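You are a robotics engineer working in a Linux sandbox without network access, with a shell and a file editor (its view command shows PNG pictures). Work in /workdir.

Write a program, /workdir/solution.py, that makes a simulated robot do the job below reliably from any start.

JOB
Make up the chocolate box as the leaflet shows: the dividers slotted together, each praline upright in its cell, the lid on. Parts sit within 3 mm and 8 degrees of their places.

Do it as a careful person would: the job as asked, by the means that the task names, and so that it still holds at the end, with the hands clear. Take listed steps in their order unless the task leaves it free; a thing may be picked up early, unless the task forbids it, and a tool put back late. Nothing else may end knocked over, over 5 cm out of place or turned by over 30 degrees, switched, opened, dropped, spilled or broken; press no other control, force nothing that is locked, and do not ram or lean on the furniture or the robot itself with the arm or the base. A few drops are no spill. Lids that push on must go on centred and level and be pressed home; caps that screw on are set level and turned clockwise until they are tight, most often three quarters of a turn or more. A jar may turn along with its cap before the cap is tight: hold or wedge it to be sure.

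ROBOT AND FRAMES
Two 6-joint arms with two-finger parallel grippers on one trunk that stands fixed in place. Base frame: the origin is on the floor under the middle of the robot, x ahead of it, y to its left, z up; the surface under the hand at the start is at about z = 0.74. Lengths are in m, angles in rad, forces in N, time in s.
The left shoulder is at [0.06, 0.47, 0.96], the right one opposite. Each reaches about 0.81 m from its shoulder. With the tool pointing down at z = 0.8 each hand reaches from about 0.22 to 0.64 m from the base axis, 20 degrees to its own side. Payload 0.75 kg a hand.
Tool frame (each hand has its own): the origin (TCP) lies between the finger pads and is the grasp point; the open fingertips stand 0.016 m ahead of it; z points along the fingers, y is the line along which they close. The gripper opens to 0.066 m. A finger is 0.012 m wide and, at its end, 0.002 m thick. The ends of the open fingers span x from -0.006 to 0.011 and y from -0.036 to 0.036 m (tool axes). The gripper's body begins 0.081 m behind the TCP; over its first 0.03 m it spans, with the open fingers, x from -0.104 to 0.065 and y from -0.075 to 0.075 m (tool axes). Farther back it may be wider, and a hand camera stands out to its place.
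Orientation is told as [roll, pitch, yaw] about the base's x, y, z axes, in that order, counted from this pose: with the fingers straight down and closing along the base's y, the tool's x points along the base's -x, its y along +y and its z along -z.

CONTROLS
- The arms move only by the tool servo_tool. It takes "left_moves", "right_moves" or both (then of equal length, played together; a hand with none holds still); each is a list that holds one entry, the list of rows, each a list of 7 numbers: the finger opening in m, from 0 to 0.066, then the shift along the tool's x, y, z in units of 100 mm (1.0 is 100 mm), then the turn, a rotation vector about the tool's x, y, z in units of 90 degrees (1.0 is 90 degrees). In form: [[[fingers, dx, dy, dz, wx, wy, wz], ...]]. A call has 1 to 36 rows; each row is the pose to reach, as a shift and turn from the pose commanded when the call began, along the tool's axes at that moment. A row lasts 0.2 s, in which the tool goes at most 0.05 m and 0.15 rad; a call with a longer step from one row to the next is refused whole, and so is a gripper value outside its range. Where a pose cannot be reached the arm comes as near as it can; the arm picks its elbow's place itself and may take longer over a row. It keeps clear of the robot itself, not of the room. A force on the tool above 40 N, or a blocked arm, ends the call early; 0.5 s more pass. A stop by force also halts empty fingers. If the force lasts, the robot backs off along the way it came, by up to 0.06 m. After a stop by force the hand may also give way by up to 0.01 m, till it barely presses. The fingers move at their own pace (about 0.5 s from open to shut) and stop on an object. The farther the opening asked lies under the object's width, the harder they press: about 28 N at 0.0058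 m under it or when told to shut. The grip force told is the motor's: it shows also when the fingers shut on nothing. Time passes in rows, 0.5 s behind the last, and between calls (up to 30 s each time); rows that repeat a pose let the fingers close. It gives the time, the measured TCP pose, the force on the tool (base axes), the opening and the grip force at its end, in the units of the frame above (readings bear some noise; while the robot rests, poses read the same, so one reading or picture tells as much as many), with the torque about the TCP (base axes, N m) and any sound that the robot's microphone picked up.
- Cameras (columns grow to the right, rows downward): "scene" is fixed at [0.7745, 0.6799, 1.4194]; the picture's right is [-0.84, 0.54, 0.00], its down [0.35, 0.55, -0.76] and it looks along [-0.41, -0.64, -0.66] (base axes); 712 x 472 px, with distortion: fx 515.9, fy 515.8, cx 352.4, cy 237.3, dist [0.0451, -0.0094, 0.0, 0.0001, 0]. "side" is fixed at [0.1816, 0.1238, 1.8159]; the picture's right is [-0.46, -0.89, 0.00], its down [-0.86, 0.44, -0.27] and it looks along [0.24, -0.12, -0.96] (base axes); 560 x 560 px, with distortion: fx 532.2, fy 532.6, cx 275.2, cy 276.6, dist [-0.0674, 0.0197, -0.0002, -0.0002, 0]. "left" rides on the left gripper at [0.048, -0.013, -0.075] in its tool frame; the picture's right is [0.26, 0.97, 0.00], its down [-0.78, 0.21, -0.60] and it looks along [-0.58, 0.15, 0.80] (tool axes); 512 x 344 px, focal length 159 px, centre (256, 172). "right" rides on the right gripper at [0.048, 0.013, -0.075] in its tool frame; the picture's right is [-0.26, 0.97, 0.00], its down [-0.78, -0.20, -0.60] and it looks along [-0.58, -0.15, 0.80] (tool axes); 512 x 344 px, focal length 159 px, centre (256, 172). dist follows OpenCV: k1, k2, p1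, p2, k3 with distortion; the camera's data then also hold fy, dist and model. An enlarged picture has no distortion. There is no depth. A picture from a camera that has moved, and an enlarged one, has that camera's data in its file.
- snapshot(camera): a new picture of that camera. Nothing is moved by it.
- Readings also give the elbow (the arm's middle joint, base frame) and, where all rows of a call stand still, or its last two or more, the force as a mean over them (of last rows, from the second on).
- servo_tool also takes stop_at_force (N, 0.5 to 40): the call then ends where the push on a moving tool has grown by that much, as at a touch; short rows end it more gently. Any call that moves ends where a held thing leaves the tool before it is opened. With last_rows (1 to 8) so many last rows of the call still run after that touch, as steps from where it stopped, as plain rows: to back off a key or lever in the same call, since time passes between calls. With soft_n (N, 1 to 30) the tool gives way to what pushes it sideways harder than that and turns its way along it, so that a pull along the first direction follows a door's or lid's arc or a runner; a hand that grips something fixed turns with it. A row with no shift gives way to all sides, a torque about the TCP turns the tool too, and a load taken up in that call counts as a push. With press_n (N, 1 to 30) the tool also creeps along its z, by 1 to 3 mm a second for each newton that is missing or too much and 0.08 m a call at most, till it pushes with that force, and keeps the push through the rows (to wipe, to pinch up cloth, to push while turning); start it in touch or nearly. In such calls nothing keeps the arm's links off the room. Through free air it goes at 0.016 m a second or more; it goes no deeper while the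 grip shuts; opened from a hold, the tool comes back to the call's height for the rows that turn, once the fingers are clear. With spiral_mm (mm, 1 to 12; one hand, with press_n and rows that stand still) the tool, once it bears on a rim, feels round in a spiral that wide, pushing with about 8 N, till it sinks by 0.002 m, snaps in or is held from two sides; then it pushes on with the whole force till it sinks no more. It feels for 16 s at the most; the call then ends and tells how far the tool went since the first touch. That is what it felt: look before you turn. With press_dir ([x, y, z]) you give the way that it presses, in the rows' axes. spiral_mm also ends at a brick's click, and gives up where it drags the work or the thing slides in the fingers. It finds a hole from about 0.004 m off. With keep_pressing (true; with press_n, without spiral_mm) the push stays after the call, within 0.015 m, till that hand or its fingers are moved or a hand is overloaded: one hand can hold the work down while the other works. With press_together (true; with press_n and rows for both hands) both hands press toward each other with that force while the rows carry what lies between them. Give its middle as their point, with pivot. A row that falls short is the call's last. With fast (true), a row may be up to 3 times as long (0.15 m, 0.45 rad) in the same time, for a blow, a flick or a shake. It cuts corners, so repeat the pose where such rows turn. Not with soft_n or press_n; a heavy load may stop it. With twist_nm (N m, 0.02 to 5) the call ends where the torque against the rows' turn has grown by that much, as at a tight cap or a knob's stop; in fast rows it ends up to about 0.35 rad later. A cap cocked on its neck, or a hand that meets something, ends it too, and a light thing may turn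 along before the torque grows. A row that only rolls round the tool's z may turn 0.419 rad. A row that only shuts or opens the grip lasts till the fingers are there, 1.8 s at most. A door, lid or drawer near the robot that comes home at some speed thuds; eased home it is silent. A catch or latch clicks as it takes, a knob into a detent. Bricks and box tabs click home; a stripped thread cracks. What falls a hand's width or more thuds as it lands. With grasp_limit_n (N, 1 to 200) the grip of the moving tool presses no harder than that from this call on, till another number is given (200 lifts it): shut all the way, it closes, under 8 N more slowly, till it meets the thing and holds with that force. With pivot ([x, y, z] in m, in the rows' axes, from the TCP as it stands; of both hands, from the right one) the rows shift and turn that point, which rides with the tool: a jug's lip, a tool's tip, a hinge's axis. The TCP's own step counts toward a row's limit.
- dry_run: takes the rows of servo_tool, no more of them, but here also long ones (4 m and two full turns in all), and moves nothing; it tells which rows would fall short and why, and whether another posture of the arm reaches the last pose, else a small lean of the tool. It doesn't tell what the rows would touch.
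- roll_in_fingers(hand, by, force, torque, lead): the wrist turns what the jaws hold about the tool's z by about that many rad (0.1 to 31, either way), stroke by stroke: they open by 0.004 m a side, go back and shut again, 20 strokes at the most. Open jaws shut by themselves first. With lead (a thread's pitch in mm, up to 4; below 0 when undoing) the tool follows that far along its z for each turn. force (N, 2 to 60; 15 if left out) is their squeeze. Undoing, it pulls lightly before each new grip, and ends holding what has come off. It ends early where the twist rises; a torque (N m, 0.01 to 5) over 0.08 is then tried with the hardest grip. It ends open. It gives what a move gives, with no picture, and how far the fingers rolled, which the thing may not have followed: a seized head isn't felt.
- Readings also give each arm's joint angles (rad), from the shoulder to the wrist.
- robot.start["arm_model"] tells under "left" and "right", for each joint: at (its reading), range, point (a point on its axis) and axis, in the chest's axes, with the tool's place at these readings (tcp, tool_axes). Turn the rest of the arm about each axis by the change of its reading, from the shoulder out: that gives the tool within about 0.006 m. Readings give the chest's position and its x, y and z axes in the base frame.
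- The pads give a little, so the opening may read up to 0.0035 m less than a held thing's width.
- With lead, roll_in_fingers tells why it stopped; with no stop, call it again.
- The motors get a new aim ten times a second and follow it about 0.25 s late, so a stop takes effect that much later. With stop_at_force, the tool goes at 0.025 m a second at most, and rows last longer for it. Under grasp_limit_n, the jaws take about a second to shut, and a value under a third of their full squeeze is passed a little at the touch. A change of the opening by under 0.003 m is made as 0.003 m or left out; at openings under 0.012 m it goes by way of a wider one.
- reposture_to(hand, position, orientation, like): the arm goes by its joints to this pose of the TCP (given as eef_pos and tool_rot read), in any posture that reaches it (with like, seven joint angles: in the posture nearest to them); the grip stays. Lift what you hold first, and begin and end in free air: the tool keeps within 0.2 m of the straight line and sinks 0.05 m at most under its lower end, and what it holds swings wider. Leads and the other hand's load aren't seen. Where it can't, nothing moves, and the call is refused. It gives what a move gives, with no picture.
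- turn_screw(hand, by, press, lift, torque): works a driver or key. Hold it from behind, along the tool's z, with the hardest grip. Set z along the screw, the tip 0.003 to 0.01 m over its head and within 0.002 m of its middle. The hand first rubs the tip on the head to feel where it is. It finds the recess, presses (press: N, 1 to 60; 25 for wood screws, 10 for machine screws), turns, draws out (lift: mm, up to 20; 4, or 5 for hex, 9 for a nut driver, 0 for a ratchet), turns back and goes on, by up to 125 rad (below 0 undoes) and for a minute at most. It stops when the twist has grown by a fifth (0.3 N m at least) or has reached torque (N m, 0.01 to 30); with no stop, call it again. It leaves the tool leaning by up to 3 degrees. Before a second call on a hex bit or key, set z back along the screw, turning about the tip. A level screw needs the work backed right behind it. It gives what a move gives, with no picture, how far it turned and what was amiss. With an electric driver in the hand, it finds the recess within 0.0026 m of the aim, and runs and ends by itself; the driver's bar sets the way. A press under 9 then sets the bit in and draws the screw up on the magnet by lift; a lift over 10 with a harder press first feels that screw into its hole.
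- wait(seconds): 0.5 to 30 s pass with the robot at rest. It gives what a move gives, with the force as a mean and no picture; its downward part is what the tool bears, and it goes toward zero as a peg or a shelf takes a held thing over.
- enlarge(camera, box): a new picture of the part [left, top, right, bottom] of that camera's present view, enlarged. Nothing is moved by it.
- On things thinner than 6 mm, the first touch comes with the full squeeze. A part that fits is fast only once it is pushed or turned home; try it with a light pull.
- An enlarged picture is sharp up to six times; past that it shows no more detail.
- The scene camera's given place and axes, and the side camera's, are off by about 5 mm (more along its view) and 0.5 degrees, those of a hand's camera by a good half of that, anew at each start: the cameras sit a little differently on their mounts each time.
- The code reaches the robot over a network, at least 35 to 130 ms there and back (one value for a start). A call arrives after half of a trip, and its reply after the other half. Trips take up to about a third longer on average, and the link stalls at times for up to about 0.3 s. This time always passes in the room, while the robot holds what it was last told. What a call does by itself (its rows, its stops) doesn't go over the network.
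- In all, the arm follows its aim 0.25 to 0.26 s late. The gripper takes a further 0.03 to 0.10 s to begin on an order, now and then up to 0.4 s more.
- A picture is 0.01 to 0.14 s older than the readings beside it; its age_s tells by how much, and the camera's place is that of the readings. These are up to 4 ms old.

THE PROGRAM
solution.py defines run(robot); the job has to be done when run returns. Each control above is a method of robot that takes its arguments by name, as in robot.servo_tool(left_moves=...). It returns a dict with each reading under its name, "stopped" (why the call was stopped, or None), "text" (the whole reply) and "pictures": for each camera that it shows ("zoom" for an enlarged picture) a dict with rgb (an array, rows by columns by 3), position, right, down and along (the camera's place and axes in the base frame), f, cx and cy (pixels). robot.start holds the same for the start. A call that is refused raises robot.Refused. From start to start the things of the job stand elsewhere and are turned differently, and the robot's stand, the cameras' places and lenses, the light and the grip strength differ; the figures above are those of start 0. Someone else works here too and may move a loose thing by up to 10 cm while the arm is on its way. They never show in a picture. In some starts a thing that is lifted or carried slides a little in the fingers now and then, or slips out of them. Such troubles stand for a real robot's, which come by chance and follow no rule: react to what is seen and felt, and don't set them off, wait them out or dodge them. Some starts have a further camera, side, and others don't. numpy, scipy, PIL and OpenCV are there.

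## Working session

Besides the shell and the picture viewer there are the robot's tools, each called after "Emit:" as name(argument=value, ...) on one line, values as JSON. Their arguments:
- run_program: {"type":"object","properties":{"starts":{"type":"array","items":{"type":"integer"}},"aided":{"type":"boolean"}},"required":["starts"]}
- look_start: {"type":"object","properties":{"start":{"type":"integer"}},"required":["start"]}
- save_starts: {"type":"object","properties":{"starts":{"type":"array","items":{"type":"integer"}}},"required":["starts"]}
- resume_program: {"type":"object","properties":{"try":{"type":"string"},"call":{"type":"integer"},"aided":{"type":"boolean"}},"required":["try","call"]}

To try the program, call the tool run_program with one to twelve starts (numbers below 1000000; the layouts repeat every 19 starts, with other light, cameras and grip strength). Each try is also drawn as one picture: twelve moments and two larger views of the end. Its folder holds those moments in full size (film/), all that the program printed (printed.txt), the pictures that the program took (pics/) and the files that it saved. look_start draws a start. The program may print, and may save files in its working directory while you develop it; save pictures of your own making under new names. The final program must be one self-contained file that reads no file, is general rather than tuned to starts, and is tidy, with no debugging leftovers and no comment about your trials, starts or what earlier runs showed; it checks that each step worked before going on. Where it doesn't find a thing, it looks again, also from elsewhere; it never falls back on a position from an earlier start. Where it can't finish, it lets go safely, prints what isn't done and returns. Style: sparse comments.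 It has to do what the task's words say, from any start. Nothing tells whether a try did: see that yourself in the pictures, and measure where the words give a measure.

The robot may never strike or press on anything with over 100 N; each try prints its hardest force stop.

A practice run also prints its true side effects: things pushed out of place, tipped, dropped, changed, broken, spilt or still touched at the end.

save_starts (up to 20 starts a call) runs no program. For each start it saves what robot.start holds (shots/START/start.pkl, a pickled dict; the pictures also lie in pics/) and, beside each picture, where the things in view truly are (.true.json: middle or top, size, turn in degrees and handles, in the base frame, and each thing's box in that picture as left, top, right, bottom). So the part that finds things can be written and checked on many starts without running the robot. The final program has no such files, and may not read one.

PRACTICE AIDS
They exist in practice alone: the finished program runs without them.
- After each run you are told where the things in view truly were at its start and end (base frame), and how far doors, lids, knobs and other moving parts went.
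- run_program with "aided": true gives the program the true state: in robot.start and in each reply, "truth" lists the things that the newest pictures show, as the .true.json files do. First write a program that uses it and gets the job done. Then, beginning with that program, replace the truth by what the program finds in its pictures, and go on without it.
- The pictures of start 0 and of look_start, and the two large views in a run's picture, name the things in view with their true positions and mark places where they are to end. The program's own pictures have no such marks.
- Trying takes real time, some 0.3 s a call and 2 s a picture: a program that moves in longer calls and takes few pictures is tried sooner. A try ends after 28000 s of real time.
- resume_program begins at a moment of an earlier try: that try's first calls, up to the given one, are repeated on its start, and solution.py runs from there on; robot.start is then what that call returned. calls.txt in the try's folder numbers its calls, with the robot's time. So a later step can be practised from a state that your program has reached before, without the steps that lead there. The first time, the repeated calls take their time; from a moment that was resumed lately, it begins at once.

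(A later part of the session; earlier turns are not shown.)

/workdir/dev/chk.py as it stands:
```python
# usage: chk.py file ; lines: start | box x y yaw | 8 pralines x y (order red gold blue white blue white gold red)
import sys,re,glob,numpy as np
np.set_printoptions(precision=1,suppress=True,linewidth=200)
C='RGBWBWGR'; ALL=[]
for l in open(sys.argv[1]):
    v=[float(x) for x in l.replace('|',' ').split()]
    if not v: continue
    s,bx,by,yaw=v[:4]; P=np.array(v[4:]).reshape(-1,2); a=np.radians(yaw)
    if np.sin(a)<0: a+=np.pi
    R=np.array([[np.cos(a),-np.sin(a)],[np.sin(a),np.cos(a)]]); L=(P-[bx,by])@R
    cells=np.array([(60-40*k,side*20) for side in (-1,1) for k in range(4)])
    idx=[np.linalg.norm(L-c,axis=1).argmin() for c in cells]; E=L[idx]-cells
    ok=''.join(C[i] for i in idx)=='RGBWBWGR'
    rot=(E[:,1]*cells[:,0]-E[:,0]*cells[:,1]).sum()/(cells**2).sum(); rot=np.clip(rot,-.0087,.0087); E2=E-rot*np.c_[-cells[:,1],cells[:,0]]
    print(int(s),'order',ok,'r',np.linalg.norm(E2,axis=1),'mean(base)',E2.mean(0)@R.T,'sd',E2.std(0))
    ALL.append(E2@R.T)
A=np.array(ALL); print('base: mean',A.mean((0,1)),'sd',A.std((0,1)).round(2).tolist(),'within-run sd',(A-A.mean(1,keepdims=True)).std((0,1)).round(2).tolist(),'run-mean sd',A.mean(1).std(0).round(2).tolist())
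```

Emit:
run_program(starts=[263,264,265,266,267,268,269,270,271,272,273,274])

```text
start 263: the program ran to its end; ended at 723 s after 615 calls; force stops 0; side effects: none; picture: runs/060_start263/film.png
truly, at the start (base frame, m): chocolate box middle [0.522, 0.086, 0.755], turned 147.0 degrees; long divider middle [0.551, 0.313, 0.756], turned -99.0 degrees; short divider middle [0.494, 0.403, 0.756], turned -99.0 degrees; short divider middle [0.475, 0.285, 0.756], turned -99.0 degrees; short divider middle [0.409, 0.285, 0.756], turned -99.0 degrees; red praline middle [0.496, -0.109, 0.756], turned -31.0 degrees; gold praline middle [0.403, -0.293, 0.756], turned 30.0 degrees; blue praline middle [0.426, -0.34, 0.757], turned -130.0 degrees; white praline middle [0.308, -0.102, 0.756], turned -29.0 degrees; blue praline middle [0.448, -0.207, 0.757], turned 30.0 degrees; white praline middle [0.52, -0.225, 0.756], turned -176.0 degrees; gold praline middle [0.528, -0.271, 0.756], turned 79.0 degrees; red praline middle [0.574, -0.297, 0.756], turned 78.0 degrees; chocolate box lid middle [0.382, 0.475, 0.765], turned -135.0 degrees; chocolate box parts board middle [0.455, -0.225, 0.743], turned -87.0 degrees; chocolate box parts board middle [0.44, 0.351, 0.746], turned -99.0 degrees
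truly, at the end (base frame, m): chocolate box middle [0.316, 0.024, 0.755], turned 90.0 degrees; long divider middle [0.317, 0.023, 0.753], turned -90.0 degrees; short divider middle [0.316, 0.024, 0.753], turned 0.0 degrees; short divider middle [0.316, -0.016, 0.753], turned 179.0 degrees; short divider middle [0.317, 0.063, 0.753], turned -180.0 degrees; red praline middle [0.296, -0.036, 0.753], turned -29.0 degrees; gold praline middle [0.337, 0.044, 0.753], turned 46.0 degrees; blue praline middle [0.336, 0.002, 0.754], turned -97.0 degrees; white praline middle [0.337, -0.037, 0.753], turned -44.0 degrees; blue praline middle [0.297, 0.083, 0.754], turned 106.0 degrees; white praline middle [0.296, 0.043, 0.753], turned -170.0 degrees; gold praline middle [0.296, 0.004, 0.753], turned 92.0 degrees; red praline middle [0.336, 0.083, 0.753], turned 108.0 degrees; chocolate box lid middle [0.317, 0.024, 0.776], turned -90.0 degrees; chocolate box parts board middle [0.433, 0.353, 0.746], turned -99.0 degrees; chocolate box parts board middle [0.455, -0.225, 0.743], turned -87.0 degrees
The chocolate box is made up.

start 264: the program ran to its end; ended at 713 s after 601 calls; force stops 0; side effects: none; picture: runs/060_start264/film.png
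truly, at the start (base frame, m): chocolate box middle [0.468, 0.045, 0.755], turned -76.0 degrees; long divider middle [0.515, 0.275, 0.756], turned -90.0 degrees; short divider middle [0.444, 0.354, 0.756], turned -90.0 degrees; short divider middle [0.445, 0.234, 0.756], turned -90.0 degrees; short divider middle [0.38, 0.223, 0.756], turned -90.0 degrees; red praline middle [0.391, -0.405, 0.756], turned -91.0 degrees; gold praline middle [0.355, -0.149, 0.756], turned 134.0 degrees; blue praline middle [0.391, -0.323, 0.757], turned 24.0 degrees; white praline middle [0.269, -0.178, 0.756], turned -49.0 degrees; blue praline middle [0.501, -0.304, 0.757], turned -111.0 degrees; white praline middle [0.466, -0.378, 0.756], turned -84.0 degrees; gold praline middle [0.523, -0.177, 0.756], turned -111.0 degrees; red praline middle [0.454, -0.213, 0.756], turned -31.0 degrees; chocolate box lid middle [0.373, 0.399, 0.765], turned 83.0 degrees; chocolate box parts board middle [0.396, -0.278, 0.743], turned -93.0 degrees; chocolate box parts board middle [0.4, 0.294, 0.746], turned -90.0 degrees
truly, at the end (base frame, m): chocolate box middle [0.295, 0.025, 0.755], turned -67.0 degrees; long divider middle [0.296, 0.026, 0.753], turned -68.0 degrees; short divider middle [0.28, 0.063, 0.753], turned 22.0 degrees; short divider middle [0.311, -0.011, 0.753], turned 23.0 degrees; short divider middle [0.296, 0.026, 0.754], turned 21.0 degrees; red praline middle [0.292, 0.088, 0.753], turned -24.0 degrees; gold praline middle [0.306, 0.051, 0.753], turned 156.0 degrees; blue praline middle [0.322, 0.014, 0.754], turned 61.0 degrees; white praline middle [0.337, -0.023, 0.753], turned -38.0 degrees; blue praline middle [0.253, 0.073, 0.754], turned -15.0 degrees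; white praline middle [0.27, 0.036, 0.753], turned -33.0 degrees; gold praline middle [0.285, 0.0, 0.753], turned -118.0 degrees; red praline middle [0.3, -0.037, 0.753], turned 7.0 degrees; chocolate box lid middle [0.296, 0.026, 0.776], turned -67.0 degrees; chocolate box parts board middle [0.399, 0.294, 0.746], turned -90.0 degrees; chocolate box parts board middle [0.396, -0.278, 0.743], turned -93.0 degrees
The chocolate box is made up.

start 265: the program ran to its end; ended at 806 s after 670 calls; force stops 0; side effects: none; picture: runs/060_start265/film.png
truly, at the start (base frame, m): chocolate box middle [0.489, 0.162, 0.755], turned 78.0 degrees; long divider middle [0.556, 0.43, 0.756], turned -89.0 degrees; short divider middle [0.485, 0.509, 0.756], turned -89.0 degrees; short divider middle [0.487, 0.389, 0.756], turned -89.0 degrees; short divider middle [0.422, 0.378, 0.756], turned -89.0 degrees; red praline middle [0.383, -0.045, 0.756], turned 37.0 degrees; gold praline middle [0.434, -0.232, 0.756], turned 74.0 degrees; blue praline middle [0.53, -0.025, 0.757], turned 117.0 degrees; white praline middle [0.469, -0.029, 0.756], turned -58.0 degrees; blue praline middle [0.322, 0.029, 0.75], turned -91.0 degrees; white praline middle [0.333, -0.275, 0.756], turned 135.0 degrees; gold praline middle [0.557, -0.154, 0.756], turned -17.0 degrees; red praline middle [0.443, 0.01, 0.75], turned 117.0 degrees; chocolate box lid middle [0.34, 0.374, 0.765], turned -101.0 degrees; chocolate box parts board middle [0.423, -0.144, 0.743], turned -91.0 degrees; chocolate box parts board middle [0.441, 0.448, 0.746], turned -89.0 degrees
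truly, at the end (base frame, m): chocolate box middle [0.36, 0.087, 0.755], turned 150.0 degrees; long divider middle [0.36, 0.087, 0.753], turned -30.0 degrees; short divider middle [0.395, 0.067, 0.753], turned -120.0 degrees; short divider middle [0.361, 0.087, 0.753], turned 60.0 degrees; short divider middle [0.326, 0.107, 0.754], turned 59.0 degrees; red praline middle [0.318, 0.134, 0.753], turned 53.0 degrees; gold praline middle [0.354, 0.115, 0.753], turned 103.0 degrees; blue praline middle [0.388, 0.094, 0.754], turned 132.0 degrees; white praline middle [0.333, 0.08, 0.753], turned -45.0 degrees; blue praline middle [0.299, 0.1, 0.754], turned 91.0 degrees; white praline middle [0.422, 0.074, 0.753], turned 119.0 degrees; gold praline middle [0.368, 0.06, 0.753], turned 13.0 degrees; red praline middle [0.403, 0.039, 0.753], turned 88.0 degrees; chocolate box lid middle [0.36, 0.087, 0.776], turned -30.0 degrees; chocolate box parts board middle [0.444, 0.448, 0.746], turned -89.0 degrees; chocolate box parts board middle [0.423, -0.145, 0.743], turned -92.0 degrees
The chocolate box is made up.

start 266: the program ran to its end; ended at 716 s after 614 calls; force stops 0; side effects: none; picture: runs/060_start266/film.png
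truly, at the start (base frame, m): chocolate box middle [0.457, 0.015, 0.755], turned -112.0 degrees; long divider middle [0.558, 0.287, 0.756], turned -102.0 degrees; short divider middle [0.507, 0.38, 0.756], turned -102.0 degrees; short divider middle [0.482, 0.263, 0.756], turned -102.0 degrees; short divider middle [0.416, 0.267, 0.756], turned -102.0 degrees; red praline middle [0.374, -0.179, 0.756], turned -118.0 degrees; gold praline middle [0.29, -0.151, 0.753], turned -178.0 degrees; blue praline middle [0.31, -0.217, 0.757], turned -153.0 degrees; white praline middle [0.507, -0.338, 0.756], turned 77.0 degrees; blue praline middle [0.583, -0.221, 0.757], turned -34.0 degrees; white praline middle [0.521, -0.279, 0.756], turned 93.0 degrees; gold praline middle [0.326, -0.328, 0.756], turned 179.0 degrees; red praline middle [0.418, -0.289, 0.756], turned 136.0 degrees; chocolate box lid middle [0.354, 0.351, 0.765], turned -102.0 degrees; chocolate box parts board middle [0.456, -0.265, 0.743], turned -77.0 degrees; chocolate box parts board middle [0.45, 0.331, 0.746], turned -102.0 degrees
truly, at the end (base frame, m): chocolate box middle [0.309, 0.035, 0.755], turned -90.0 degrees; long divider middle [0.309, 0.035, 0.753], turned -90.0 degrees; short divider middle [0.309, 0.036, 0.753], turned 0.0 degrees; short divider middle [0.309, -0.004, 0.753], turned 180.0 degrees; short divider middle [0.309, 0.075, 0.753], turned -180.0 degrees; red praline middle [0.291, -0.026, 0.753], turned -118.0 degrees; gold praline middle [0.291, 0.014, 0.753], turned 136.0 degrees; blue praline middle [0.33, 0.015, 0.754], turned -153.0 degrees; white praline middle [0.331, -0.026, 0.753], turned 109.0 degrees; blue praline middle [0.29, 0.095, 0.754], turned 42.0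 degrees; white praline middle [0.29, 0.054, 0.753], turned 108.0 degrees; gold praline middle [0.33, 0.054, 0.753], turned -165.0 degrees; red praline middle [0.33, 0.096, 0.753], turned 166.0 degrees; chocolate box lid middle [0.309, 0.035, 0.776], turned -90.0 degrees; chocolate box parts board middle [0.445, 0.332, 0.746], turned -102.0 degrees; chocolate box parts board middle [0.456, -0.265, 0.743], turned -77.0 degrees
The chocolate box is made up.

start 267: the program ran to its end; ended at 803 s after 735 calls; force stops 0; side effects: none; picture: runs/060_start267/film.png
truly, at the start (base frame, m): chocolate box middle [0.522, 0.037, 0.755], turned 97.0 degrees; long divider middle [0.621, 0.271, 0.756], turned -90.0 degrees; short divider middle [0.551, 0.351, 0.756], turned -90.0 degrees; short divider middle [0.551, 0.231, 0.756], turned -90.0 degrees; short divider middle [0.486, 0.221, 0.756], turned -90.0 degrees; red praline middle [0.489, -0.145, 0.75], turned 105.0 degrees; gold praline middle [0.549, -0.206, 0.756], turned -149.0 degrees; blue praline middle [0.435, -0.294, 0.757], turned 80.0 degrees; white praline middle [0.358, -0.25, 0.756], turned 101.0 degrees; blue praline middle [0.5, -0.248, 0.757], turned 15.0 degrees; white praline middle [0.557, -0.425, 0.756], turned 144.0 degrees; gold praline middle [0.415, -0.351, 0.756], turned 154.0 degrees; red praline middle [0.41, -0.233, 0.756], turned 51.0 degrees; chocolate box lid middle [0.424, 0.406, 0.765], turned -96.0 degrees; chocolate box parts board middle [0.507, -0.302, 0.743], turned -89.0 degrees; chocolate box parts board middle [0.506, 0.291, 0.746], turned -90.0 degrees
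truly, at the end (base frame, m): chocolate box middle [0.367, 0.037, 0.755], turned 90.0 degrees; long divider middle [0.368, 0.037, 0.753], turned -91.0 degrees; short divider middle [0.368, 0.077, 0.754], turned 179.0 degrees; short divider middle [0.367, -0.003, 0.753], turned 177.0 degrees; short divider middle [0.368, 0.038, 0.753], turned 180.0 degrees; red praline middle [0.348, -0.022, 0.753], turned 105.0 degrees; gold praline middle [0.348, 0.021, 0.753], turned -149.0 degrees; blue praline middle [0.388, 0.019, 0.754], turned 94.0 degrees; white praline middle [0.387, -0.022, 0.753], turned 117.0 degrees; blue praline middle [0.349, 0.098, 0.754], turned 104.0 degrees; white praline middle [0.348, 0.059, 0.753], turned -117.0 degrees; gold praline middle [0.387, 0.059, 0.753], turned -160.0 degrees; red praline middle [0.387, 0.098, 0.753], turned 65.0 degrees; chocolate box lid middle [0.367, 0.038, 0.776], turned -90.0 degrees; chocolate box parts board middle [0.507, -0.302, 0.743], turned -89.0 degrees; chocolate box parts board middle [0.506, 0.291, 0.746], turned -90.0 degrees
The chocolate box is made up.

start 268: the program ran to its end; ended at 795 s after 651 calls; force stops 0; side effects: none; picture: runs/060_start268/film.png
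truly, at the start (base frame, m): chocolate box middle [0.465, 0.044, 0.755], turned -91.0 degrees; long divider middle [0.55, 0.292, 0.756], turned -90.0 degrees; short divider middle [0.48, 0.373, 0.756], turned -90.0 degrees; short divider middle [0.479, 0.253, 0.756], turned -90.0 degrees; short divider middle [0.414, 0.243, 0.756], turned -90.0 degrees; red praline middle [0.318, -0.335, 0.756], turned 123.0 degrees; gold praline middle [0.449, -0.388, 0.753], turned -113.0 degrees; blue praline middle [0.52, -0.281, 0.757], turned -40.0 degrees; white praline middle [0.332, -0.274, 0.756], turned 103.0 degrees; blue praline middle [0.396, -0.355, 0.757], turned -33.0 degrees; white praline middle [0.313, -0.232, 0.756], turned -174.0 degrees; gold praline middle [0.435, -0.196, 0.756], turned -34.0 degrees; red praline middle [0.586, -0.277, 0.756], turned 94.0 degrees; chocolate box lid middle [0.312, 0.249, 0.764], turned 93.0 degrees; chocolate box parts board middle [0.448, -0.24, 0.743], turned -90.0 degrees; chocolate box parts board middle [0.435, 0.313, 0.746], turned -90.0 degrees
truly, at the end (base frame, m): chocolate box middle [0.314, 0.024, 0.755], turned -89.0 degrees; long divider middle [0.314, 0.025, 0.753], turned -90.0 degrees; short divider middle [0.314, 0.025, 0.753], turned 180.0 degrees; short divider middle [0.314, 0.065, 0.753], turned -180.0 degrees; short divider middle [0.315, -0.015, 0.753], turned -179.0 degrees; red praline middle [0.334, 0.086, 0.753], turned -173.0 degrees; gold praline middle [0.295, 0.002, 0.753], turned -154.0 degrees; blue praline middle [0.293, 0.084, 0.754], turned 35.0 degrees; white praline middle [0.335, -0.035, 0.753], turned 119.0 degrees; blue praline middle [0.334, 0.004, 0.754], turned -1.0 degrees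; white praline middle [0.294, 0.044, 0.753], turned 171.0 degrees; gold praline middle [0.335, 0.045, 0.753], turned -19.0 degrees; red praline middle [0.296, -0.036, 0.753], turned 127.0 degrees; chocolate box lid middle [0.314, 0.025, 0.776], turned -89.0 degrees; chocolate box parts board middle [0.437, 0.313, 0.746], turned -91.0 degrees; chocolate box parts board middle [0.448, -0.24, 0.743], turned -90.0 degrees
The chocolate box is made up.

start 269: the program ran to its end; ended at 851 s after 692 calls; force stops 0; side effects: none; picture: runs/060_start269/film.png
truly, at the start (base frame, m): chocolate box middle [0.515, 0.122, 0.755], turned 157.0 degrees; long divider middle [0.574, 0.383, 0.756], turned -86.0 degrees; short divider middle [0.498, 0.457, 0.756], turned -86.0 degrees; short divider middle [0.507, 0.338, 0.756], turned -86.0 degrees; short divider middle [0.443, 0.323, 0.756], turned -86.0 degrees; red praline middle [0.27, -0.236, 0.751], turned 93.0 degrees; gold praline middle [0.491, -0.261, 0.756], turned 99.0 degrees; blue praline middle [0.329, -0.06, 0.757], turned -133.0 degrees; white praline middle [0.466, -0.023, 0.75], turned -46.0 degrees; blue praline middle [0.56, -0.239, 0.757], turned 115.0 degrees; white praline middle [0.394, -0.108, 0.756], turned 106.0 degrees; gold praline middle [0.41, -0.236, 0.756], turned -143.0 degrees; red praline middle [0.367, -0.323, 0.756], turned 58.0 degrees; chocolate box lid middle [0.36, 0.387, 0.765], turned -86.0 degrees; chocolate box parts board middle [0.451, -0.198, 0.743], turned -95.0 degrees; chocolate box parts board middle [0.458, 0.394, 0.746], turned -86.0 degrees
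truly, at the end (base frame, m): chocolate box middle [0.363, 0.058, 0.755], turned 150.0 degrees; long divider middle [0.363, 0.058, 0.753], turned -30.0 degrees; short divider middle [0.363, 0.057, 0.753], turned 60.0 degrees; short divider middle [0.398, 0.038, 0.753], turned 60.0 degrees; short divider middle [0.329, 0.077, 0.754], turned 59.0 degrees; red praline middle [0.406, 0.01, 0.753], turned 92.0 degrees; gold praline middle [0.37, 0.031, 0.753], turned 130.0 degrees; blue praline middle [0.391, 0.065, 0.754], turned -133.0 degrees; white praline middle [0.335, 0.05, 0.753], turned -45.0 degrees; blue praline middle [0.3, 0.07, 0.754], turned 176.0 degrees; white praline middle [0.425, 0.045, 0.753], turned 107.0 degrees; gold praline middle [0.356, 0.085, 0.753], turned -113.0 degrees; red praline middle [0.321, 0.105, 0.753], turned 88.0 degrees; chocolate box lid middle [0.362, 0.058, 0.776], turned -30.0 degrees; chocolate box parts board middle [0.458, 0.394, 0.746], turned -86.0 degrees; chocolate box parts board middle [0.451, -0.198, 0.743], turned -95.0 degrees
The chocolate box is made up.

start 270: the program ran to its end; ended at 704 s after 615 calls; force stops 0; side effects: none; picture: runs/060_start270/film.png
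truly, at the start (base frame, m): chocolate box middle [0.498, 0.15, 0.755], turned 138.0 degrees; long divider middle [0.539, 0.391, 0.756], turned -93.0 degrees; short divider middle [0.473, 0.474, 0.756], turned -93.0 degrees; short divider middle [0.467, 0.354, 0.756], turned -93.0 degrees; short divider middle [0.402, 0.348, 0.756], turned -93.0 degrees; red praline middle [0.33, -0.011, 0.756], turned 171.0 degrees; gold praline middle [0.404, -0.213, 0.756], turned -50.0 degrees; blue praline middle [0.594, -0.226, 0.757], turned 154.0 degrees; white praline middle [0.414, -0.277, 0.756], turned -54.0 degrees; blue praline middle [0.459, -0.21, 0.757], turned -151.0 degrees; white praline middle [0.39, -0.005, 0.756], turned 64.0 degrees; gold praline middle [0.595, -0.165, 0.756], turned 29.0 degrees; red praline middle [0.544, -0.14, 0.756], turned 108.0 degrees; chocolate box lid middle [0.363, 0.488, 0.765], turned -29.0 degrees; chocolate box parts board middle [0.459, -0.148, 0.743], turned -97.0 degrees; chocolate box parts board middle [0.425, 0.417, 0.746], turned -93.0 degrees
truly, at the end (base frame, m): chocolate box middle [0.382, 0.079, 0.755], turned 149.0 degrees; long divider middle [0.382, 0.079, 0.753], turned -31.0 degrees; short divider middle [0.382, 0.079, 0.754], turned -121.0 degrees; short divider middle [0.348, 0.1, 0.753], turned 58.0 degrees; short divider middle [0.416, 0.058, 0.753], turned 59.0 degrees; red praline middle [0.341, 0.125, 0.753], turned -175.0 degrees; gold praline middle [0.377, 0.106, 0.753], turned -4.0 degrees; blue praline middle [0.321, 0.093, 0.754], turned -161.0 degrees; white praline middle [0.444, 0.064, 0.753], turned -25.0 degrees; blue praline middle [0.409, 0.085, 0.754], turned -122.0 degrees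; white praline middle [0.355, 0.073, 0.753], turned 64.0 degrees; gold praline middle [0.391, 0.051, 0.753], turned 59.0 degrees; red praline middle [0.424, 0.03, 0.753], turned 123.0 degrees; chocolate box lid middle [0.382, 0.078, 0.776], turned -31.0 degrees; chocolate box parts board middle [0.426, 0.417, 0.746], turned -93.0 degrees; chocolate box parts board middle [0.459, -0.148, 0.743], turned -97.0 degrees
The chocolate box is made up.

start 271: the program ran to its end; ended at 862 s after 707 calls; force stops 0; side effects: none; picture: runs/060_start271/film.png
truly, at the start (base frame, m): chocolate box middle [0.491, 0.096, 0.755], turned -26.0 degrees; long divider middle [0.571, 0.342, 0.756], turned -87.0 degrees; short divider middle [0.497, 0.417, 0.756], turned -87.0 degrees; short divider middle [0.504, 0.298, 0.756], turned -87.0 degrees; short divider middle [0.44, 0.284, 0.756], turned -87.0 degrees; red praline middle [0.36, -0.317, 0.756], turned -16.0 degrees; gold praline middle [0.561, -0.235, 0.756], turned -120.0 degrees; blue praline middle [0.465, -0.129, 0.757], turned 67.0 degrees; white praline middle [0.597, -0.032, 0.75], turned 165.0 degrees; blue praline middle [0.448, -0.336, 0.757], turned 11.0 degrees; white praline middle [0.573, -0.172, 0.756], turned 21.0 degrees; gold praline middle [0.467, -0.278, 0.756], turned -116.0 degrees; red praline middle [0.3, -0.324, 0.756], turned -123.0 degrees; chocolate box lid middle [0.374, 0.418, 0.765], turned -174.0 degrees; chocolate box parts board middle [0.443, -0.208, 0.743], turned -91.0 degrees; chocolate box parts board middle [0.455, 0.355, 0.746], turned -87.0 degrees
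truly, at the end (base frame, m): chocolate box middle [0.316, 0.03, 0.755], turned -90.0 degrees; long divider middle [0.316, 0.03, 0.753], turned -90.0 degrees; short divider middle [0.316, 0.03, 0.753], turned 180.0 degrees; short divider middle [0.316, -0.011, 0.753], turned 180.0 degrees; short divider middle [0.316, 0.07, 0.753], turned -180.0 degrees; red praline middle [0.295, -0.031, 0.753], turned -1.0 degrees; gold praline middle [0.297, 0.009, 0.753], turned -105.0 degrees; blue praline middle [0.296, 0.09, 0.754], turned 126.0 degrees; white praline middle [0.296, 0.05, 0.753], turned 134.0 degrees; blue praline middle [0.337, 0.012, 0.754], turned 41.0 degrees; white praline middle [0.336, -0.029, 0.753], turned 51.0 degrees; gold praline middle [0.336, 0.05, 0.753], turned -101.0 degrees; red praline middle [0.336, 0.09, 0.753], turned -63.0 degrees; chocolate box lid middle [0.316, 0.031, 0.776], turned -90.0 degrees; chocolate box parts board middle [0.456, 0.355, 0.746], turned -86.0 degrees; chocolate box parts board middle [0.443, -0.208, 0.743], turned -91.0 degrees
The chocolate box is made up.

start 272: the program ran to its end; ended at 815 s after 684 calls; force stops 0; side effects: none; picture: runs/060_start272/film.png
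truly, at the start (base frame, m): chocolate box middle [0.502, 0.14, 0.755], turned -114.0 degrees; long divider middle [0.613, 0.37, 0.756], turned -90.0 degrees; short divider middle [0.543, 0.45, 0.756], turned -90.0 degrees; short divider middle [0.543, 0.33, 0.756], turned -90.0 degrees; short divider middle [0.478, 0.32, 0.756], turned -90.0 degrees; red praline middle [0.537, -0.17, 0.756], turned 89.0 degrees; gold praline middle [0.356, -0.039, 0.753], turned -109.0 degrees; blue praline middle [0.339, -0.269, 0.755], turned 108.0 degrees; white praline middle [0.6, -0.213, 0.756], turned -158.0 degrees; blue praline middle [0.362, -0.186, 0.757], turned -68.0 degrees; white praline middle [0.46, -0.158, 0.756], turned -105.0 degrees; gold praline middle [0.659, -0.154, 0.753], turned 170.0 degrees; red praline middle [0.483, -0.337, 0.754], turned -6.0 degrees; chocolate box lid middle [0.399, 0.379, 0.765], turned 91.0 degrees; chocolate box parts board middle [0.498, -0.19, 0.743], turned -90.0 degrees; chocolate box parts board middle [0.498, 0.39, 0.746], turned -90.0 degrees
truly, at the end (base frame, m): chocolate box middle [0.4, 0.075, 0.755], turned -30.0 degrees; long divider middle [0.4, 0.075, 0.753], turned -30.0 degrees; short divider middle [0.4, 0.075, 0.754], turned 59.0 degrees; short divider middle [0.435, 0.055, 0.753], turned 60.0 degrees; short divider middle [0.365, 0.095, 0.754], turned 61.0 degrees; red praline middle [0.358, 0.121, 0.753], turned 134.0 degrees; gold praline middle [0.391, 0.102, 0.753], turned -151.0 degrees; blue praline middle [0.338, 0.087, 0.754], turned -178.0 degrees; white praline middle [0.371, 0.067, 0.753], turned -129.0 degrees; blue praline middle [0.427, 0.083, 0.754], turned -41.0 degrees; white praline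 middle [0.462, 0.063, 0.753], turned -104.0 degrees; gold praline middle [0.407, 0.048, 0.753], turned -134.0 degrees; red praline middle [0.442, 0.027, 0.753], turned -44.0 degrees; chocolate box lid middle [0.399, 0.074, 0.776], turned -30.0 degrees; chocolate box parts board middle [0.496, 0.39, 0.746], turned -90.0 degrees; chocolate box parts board middle [0.498, -0.19, 0.743], turned -90.0 degrees
The chocolate box is made up.

start 273: the program ran to its end; ended at 1268 s after 960 calls; force stops 0; side effects: none; picture: runs/060_start273/film.png
truly, at the start (base frame, m): chocolate box middle [0.497, 0.159, 0.755], turned -170.0 degrees; long divider middle [0.563, 0.4, 0.756], turned -89.0 degrees; short divider middle [0.492, 0.48, 0.756], turned -89.0 degrees; short divider middle [0.493, 0.36, 0.756], turned -89.0 degrees; short divider middle [0.428, 0.349, 0.756], turned -89.0 degrees; red praline middle [0.461, -0.217, 0.756], turned -42.0 degrees; gold praline middle [0.275, -0.088, 0.752], turned 93.0 degrees; blue praline middle [0.625, -0.021, 0.75], turned -8.0 degrees; white praline middle [0.558, -0.093, 0.756], turned 44.0 degrees; blue praline middle [0.404, -0.15, 0.757], turned -157.0 degrees; white praline middle [0.518, -0.24, 0.756], turned -8.0 degrees; gold praline middle [0.303, -0.133, 0.756], turned -149.0 degrees; red praline middle [0.486, -0.09, 0.756], turned -13.0 degrees; chocolate box lid middle [0.323, 0.502, 0.764], turned 88.0 degrees; chocolate box parts board middle [0.45, -0.163, 0.743], turned -87.0 degrees; chocolate box parts board middle [0.448, 0.419, 0.746], turned -89.0 degrees
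truly, at the end (base frame, m): chocolate box middle [0.368, 0.055, 0.755], turned 151.0 degrees; long divider middle [0.368, 0.055, 0.753], turned -29.0 degrees; short divider middle [0.368, 0.055, 0.753], turned -119.0 degrees; short divider middle [0.333, 0.074, 0.753], turned 61.0 degrees; short divider middle [0.403, 0.036, 0.754], turned 59.0 degrees; red praline middle [0.411, 0.008, 0.753], turned 33.0 degrees; gold praline middle [0.377, 0.027, 0.753], turned 159.0 degrees; blue praline middle [0.306, 0.066, 0.754], turned -51.0 degrees; white praline middle [0.342, 0.048, 0.753], turned 75.0 degrees; blue praline middle [0.395, 0.061, 0.754], turned -141.0 degrees; white praline middle [0.43, 0.042, 0.753], turned 4.0 degrees; gold praline middle [0.36, 0.081, 0.753], turned -163.0 degrees; red praline middle [0.326, 0.101, 0.753], turned 21.0 degrees; chocolate box lid middle [0.367, 0.054, 0.776], turned -29.0 degrees; chocolate box parts board middle [0.447, 0.419, 0.746], turned -89.0 degrees; chocolate box parts board middle [0.45, -0.163, 0.743], turned -87.0 degrees
Backing off: stopped in row 14 (right hand): the held thing left the tool.
The chocolate box is made up.

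start 274: the program ran to its end; ended at 773 s after 665 calls; force stops 0; side effects: none; picture: runs/060_start274/film.png
truly, at the start (base frame, m): chocolate box middle [0.507, 0.097, 0.755], turned -91.0 degrees; long divider middle [0.558, 0.419, 0.756], turned -80.0 degrees; short divider middle [0.475, 0.486, 0.756], turned -80.0 degrees; short divider middle [0.495, 0.368, 0.756], turned -80.0 degrees; short divider middle [0.433, 0.347, 0.756], turned -80.0 degrees; red praline middle [0.596, -0.018, 0.754], turned 32.0 degrees; gold praline middle [0.523, -0.171, 0.756], turned 20.0 degrees; blue praline middle [0.292, -0.057, 0.757], turned 137.0 degrees; white praline middle [0.322, -0.097, 0.756], turned -87.0 degrees; blue praline middle [0.568, -0.212, 0.757], turned 167.0 degrees; white praline middle [0.325, -0.231, 0.756], turned 178.0 degrees; gold praline middle [0.366, -0.046, 0.756], turned -95.0 degrees; red praline middle [0.393, -0.205, 0.756], turned 65.0 degrees; chocolate box lid middle [0.364, 0.331, 0.765], turned 91.0 degrees; chocolate box parts board middle [0.453, -0.169, 0.743], turned -83.0 degrees; chocolate box parts board middle [0.441, 0.42, 0.746], turned -80.0 degrees
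truly, at the end (base frame, m): chocolate box middle [0.361, 0.059, 0.755], turned -31.0 degrees; long divider middle [0.36, 0.059, 0.754], turned -31.0 degrees; short divider middle [0.361, 0.059, 0.753], turned 59.0 degrees; short divider middle [0.395, 0.038, 0.753], turned 59.0 degrees; short divider middle [0.326, 0.079, 0.753], turned 59.0 degrees; red praline middle [0.403, 0.012, 0.753], turned 6.0 degrees; gold praline middle [0.368, 0.033, 0.753], turned 49.0 degrees; blue praline middle [0.389, 0.066, 0.754], turned 121.0 degrees; white praline middle [0.334, 0.053, 0.753], turned -88.0 degrees; blue praline middle [0.3, 0.073, 0.754], turned -134.0 degrees; white praline middle [0.423, 0.046, 0.753], turned -168.0 degrees; gold praline middle [0.354, 0.087, 0.753], turned -96.0 degrees; red praline middle [0.32, 0.106, 0.753], turned 109.0 degrees; chocolate box lid middle [0.36, 0.059, 0.776], turned -31.0 degrees; chocolate box parts board middle [0.438, 0.42, 0.746], turned -81.0 degrees; chocolate box parts board middle [0.453, -0.169, 0.743], turned -83.0 degrees
Backing off: stopped in row 3 (right hand): the held thing left the tool.
The chocolate box is made up.
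```

```bash
cd /workdir && cmp solution.py final_v4.py && echo same && cat > dev/r060.txt <<'E'
263 316 24 90 | 296 -36 337 44 336 2 337 -37 297 83 296 43 296 4 336 83
264 295 25 -67 | 292 88 306 51 322 14 337 -23 253 73 270 36 285 0 300 -37
265 360 87 150 | 318 134 354 115 388 94 333 80 299 100 422 74 368 60 403 39
266 309 35 -90 | 291 -26 291 14 330 15 331 -26 290 95 290 54 330 54 330 96
267 367 37 90 | 348 -22 348 21 388 19 387 -22 349 98 348 59 387 59 387 98
268 314 24 -89 | 334 86 295 2 293 84 335 -35 334 4 294 44 335 45 296 -36
269 363 58 150 | 406 10 370 31 391 65 335 50 300 70 425 45 356 85 321 105
270 382 79 149 | 341 125 377 106 321 93 444 64 409 85 355 73 391 51 424 30
271 316 30 -90 | 295 -31 297 9 296 90 296 50 337 12 336 -29 336 50 336 90
272 400 75 -30 | 358 121 391 102 338 87 371 67 427 83 462 63 407 48 442 27
273 368 55 151 | 411 8 377 27 306 66 342 48 395 61 430 42 360 81 326 101
274 361 59 -31 | 403 12 368 33 389 66 334 53 300 73 423 46 354 87 320 106
E
python3 dev/chk.py dev/r060.txt; ls runs/060_start273; cat runs/060_start*/printed.txt
```

```text
same
263 order True r [1.  0.9 1.9 1.5 1.3 1.1 0.1 0.2] mean(base) [ 0.4 -0.8] sd [0.6 0.5]
264 order True r [1.5 0.2 0.9 0.6 0.6 1.1 1.4 1.2] mean(base) [0.6 0.2] sd [0.5 0.6]
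265 order True r [0.5 1.4 0.7 0.2 0.9 0.4 0.8 1.3] mean(base) [ 0.6 -0. ] sd [0.4 0.5]
266 order True r [1.7 1.7 0.8 1.9 1.5 1.4 2.  1.7] mean(base) [ 1.4 -0.5] sd [0.7 0.3]
267 order True r [1.1 2.1 2.3 1.1 2.  2.1 4.1 1.6] mean(base) [0.8 1.8] sd [1.  0.7]
268 order True r [2.  1.5 0.5 0.6 0.4 0.5 1.7 1. ] mean(base) [0.5 0.2] sd [0.9 0.6]
269 order True r [0.2 0.5 0.8 0.5 1.1 0.9 0.5 1.2] mean(base) [ 0.  -0.4] sd [0.6 0.4]
270 order True r [2.2 1.8 0.9 1.1 0.7 0.9 2.3 1.3] mean(base) [ 0.7 -0.6] sd [0.7 0.9]
271 order True r [0.3 0.1 2.1 1.  0.3 0.1 1.3 1.6] mean(base) [0.1 0.1] sd [0.9 0.6]
272 order True r [1.  1.5 0.5 0.2 0.2 1.8 0.6 1.1] mean(base) [-0.5 -0.2] sd [0.7 0.5]
273 order True r [1.  1.3 1.7 1.1 0.9 1.4 1.5 0.5] mean(base) [ 0.4 -0.7] sd [0.4 0.8]
274 order True r [0.9 0.6 0.6 0.3 1.1 1.1 1.4 0.9] mean(base) [0.4 0.5] sd [0.5 0.5]
base: mean [ 0.4 -0. ] sd [0.73, 0.95] within-run sd [0.58, 0.68] run-mean sd [0.44, 0.67]
calls.txt
film
film.png
pics
printed.txt
solution.py
The chocolate box is made up.
The chocolate box is made up.
The chocolate box is made up.
The chocolate box is made up.
The chocolate box is made up.
The chocolate box is made up.
The chocolate box is made up.
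The chocolate box is made up.
The chocolate box is made up.
The chocolate box is made up.
Backing off: stopped in row 14 (right hand): the held thing left the tool.
The chocolate box is made up.
Backing off: stopped in row 3 (right hand): the held thing left the tool.
The chocolate box is made up.
```

View /workdir/runs/060_start273/film.png

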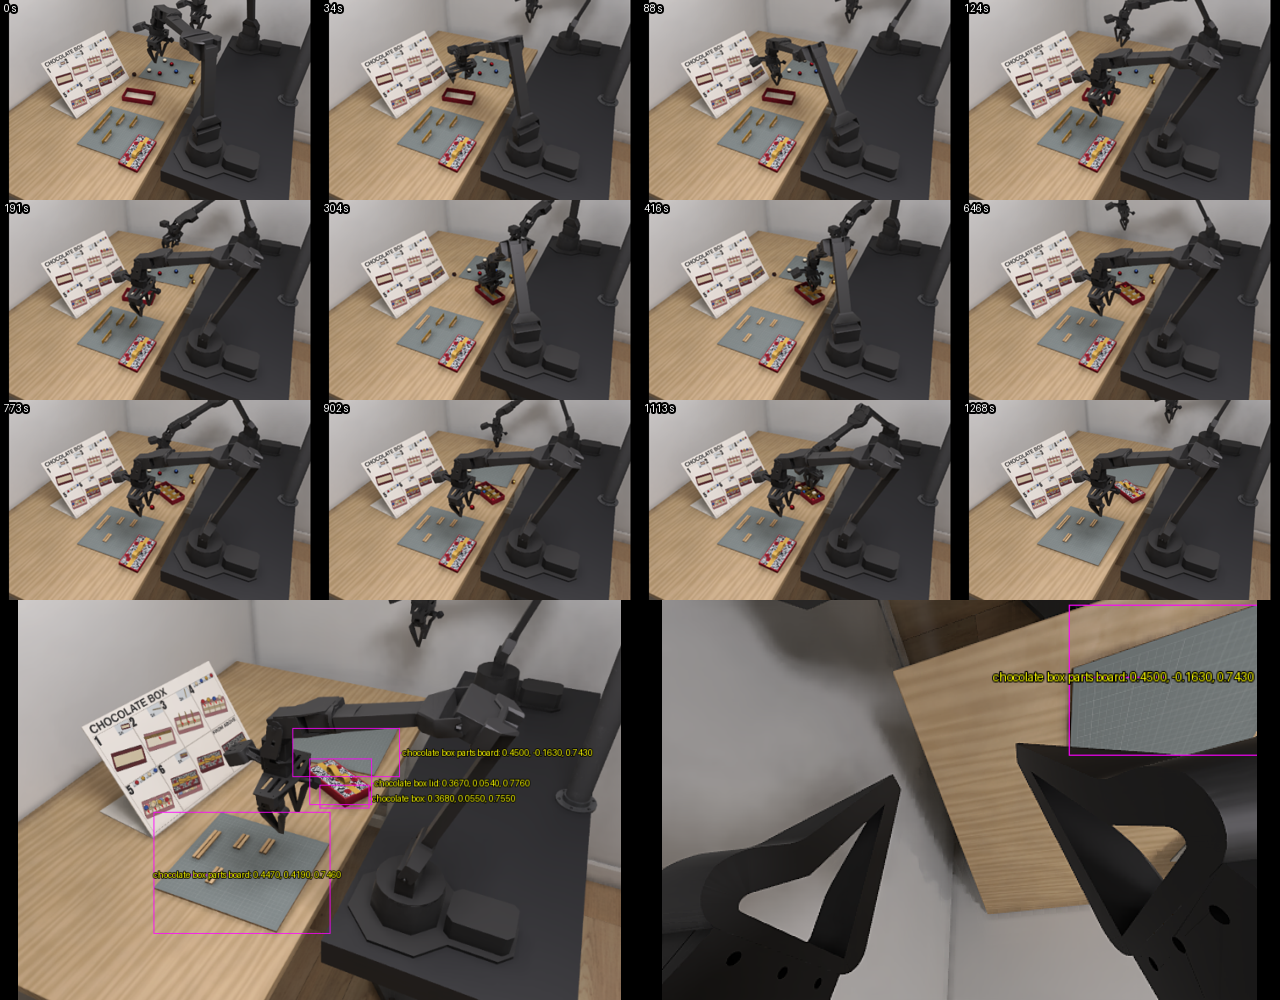

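View /workdir/runs/060_start267/film.png

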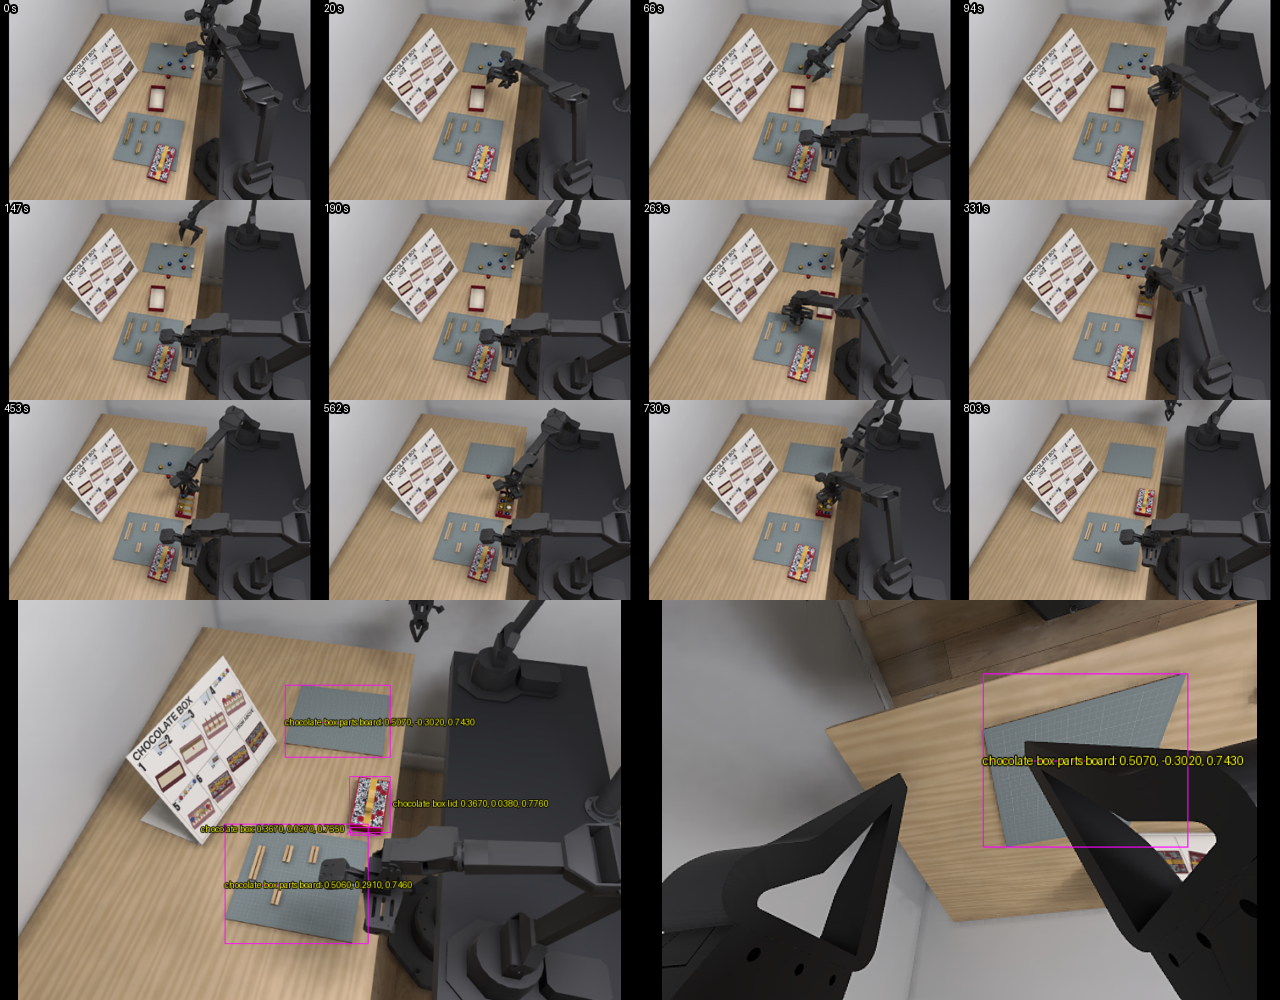

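```bash
cd /workdir && tail -150 runs/060_start267/calls.txt | cut -c1-110; ls runs/060_start267/pics | tail -60 | grep png | tr '\n' ' '
```

```text
586 655.0 s servo_tool
587 655.8 s servo_tool
588 656.6 s servo_tool
589 657.3 s servo_tool
590 658.1 s servo_tool
591 658.8 s servo_tool
592 659.6 s servo_tool
593 661.5 s servo_tool
594 662.8 s servo_tool
595 663.5 s servo_tool
596 664.5 s servo_tool
597 664.5 s enlarge
598 666.2 s servo_tool
599 666.9 s servo_tool
600 667.7 s servo_tool
601 668.8 s servo_tool
602 669.6 s servo_tool
603 670.3 s servo_tool
604 671.1 s servo_tool
605 672.3 s servo_tool
606 673.6 s servo_tool
607 675.6 s servo_tool
608 676.9 s servo_tool
609 678.4 s servo_tool
610 679.4 s servo_tool
611 679.4 s enlarge
612 681.2 s servo_tool
613 682.1 s servo_tool
614 682.8 s servo_tool
615 683.6 s servo_tool
616 684.3 s servo_tool
617 685.1 s servo_tool
618 685.8 s servo_tool
619 687.0 s servo_tool
620 687.8 s servo_tool
621 688.5 s servo_tool
622 689.3 s servo_tool
623 690.0 s servo_tool
624 690.8 s servo_tool
625 691.7 s servo_tool
626 692.4 s servo_tool
627 693.2 s servo_tool
628 693.9 s servo_tool
629 694.7 s servo_tool
630 696.0 s servo_tool
631 697.2 s servo_tool
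632 699.2 s servo_tool
633 700.1 s servo_tool
634 701.5 s servo_tool
635 702.5 s servo_tool
636 702.5 s enlarge
637 704.1 s servo_tool
638 704.9 s servo_tool
639 705.6 s servo_tool
640 706.4 s servo_tool
641 707.5 s servo_tool
642 708.3 s servo_tool
643 709.0 s servo_tool
644 709.8 s servo_tool
645 710.5 s servo_tool
646 711.3 s servo_tool
647 712.0 s servo_tool
648 712.8 s servo_tool
649 713.5 s servo_tool
650 714.8 s servo_tool
651 716.1 s servo_tool
652 718.0 s servo_tool
653 718.8 s servo_tool
654 720.1 s servo_tool
655 720.9 s servo_tool
656 720.9 s enlarge
657 721.0 s enlarge
658 722.7 s servo_tool
659 722.7 s enlarge
660 722.8 s enlarge
661 724.7 s servo_tool
662 724.7 s enlarge
663 724.8 s enlarge
664 726.0 s servo_tool
665 728.0 s servo_tool
666 728.0 s enlarge
667 728.1 s enlarge
668 729.8 s servo_tool
669 730.9 s servo_tool
670 730.9 s enlarge
671 732.5 s servo_tool
672 733.3 s servo_tool
673 734.0 s servo_tool
674 734.8 s servo_tool
675 735.5 s servo_tool
676 736.7 s servo_tool
677 737.5 s servo_tool
678 738.2 s servo_tool
679 738.9 s servo_tool
680 739.7 s servo_tool
681 740.5 s servo_tool
682 741.2 s servo_tool
683 742.5 s servo_tool
684 743.7 s servo_tool
685 745.7 s servo_tool
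686 747.0 s servo_tool
687 748.9 s servo_tool
688 749.7 s servo_tool
689 749.7 s enlarge
690 749.8 s enlarge
691 751.4 s servo_tool
692 751.5 s enlarge
693 751.6 s enlarge
694 753.4 s servo_tool
695 753.4 s enlarge
696 753.5 s enlarge
697 754.8 s servo_tool
698 756.7 s servo_tool
699 756.8 s enlarge
700 756.9 s enlarge
701 759.0 s servo_tool
702 759.7 s servo_tool
703 759.8 s enlarge
704 759.9 s enlarge
705 760.7 s servo_tool
706 764.1 s servo_tool
707 764.1 s snapshot
708 766.8 s servo_tool
709 766.9 s enlarge
710 769.9 s servo_tool
711 770.6 s servo_tool
712 770.6 s enlarge
713 772.4 s servo_tool
714 773.4 s servo_tool
715 775.3 s servo_tool
716 776.1 s servo_tool
717 780.3 s servo_tool
718 781.0 s servo_tool
719 781.1 s enlarge
720 781.1 s enlarge
721 782.6 s servo_tool
722 782.6 s enlarge
723 782.7 s enlarge
724 784.1 s servo_tool
725 784.8 s servo_tool
726 788.4 s servo_tool
727 790.3 s servo_tool
728 791.5 s servo_tool
729 792.2 s servo_tool
730 793.2 s servo_tool
731 794.7 s servo_tool
732 796.3 s servo_tool
733 796.4 s enlarge
734 800.0 s servo_tool
735 803.2 s servo_tool
643_zoom.png 657_zoom.png 683_zoom.png 703_zoom.png 704_zoom.png 706_zoom.png 707_zoom.png 709_zoom.png 710_zoom.png 713_zoom.png 714_zoom.png 718_zoom.png 737_zoom.png 738_zoom.png 740_zoom.png 741_zoom.png 743_zoom.png 744_zoom.png 747_zoom.png 748_zoom.png 751_zoom.png 752_zoom.png 755_left.png 757_zoom.png 761_zoom.png 768_zoom.png 769_zoom.png 771_zoom.png 772_zoom.png 782_zoom.png 
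```

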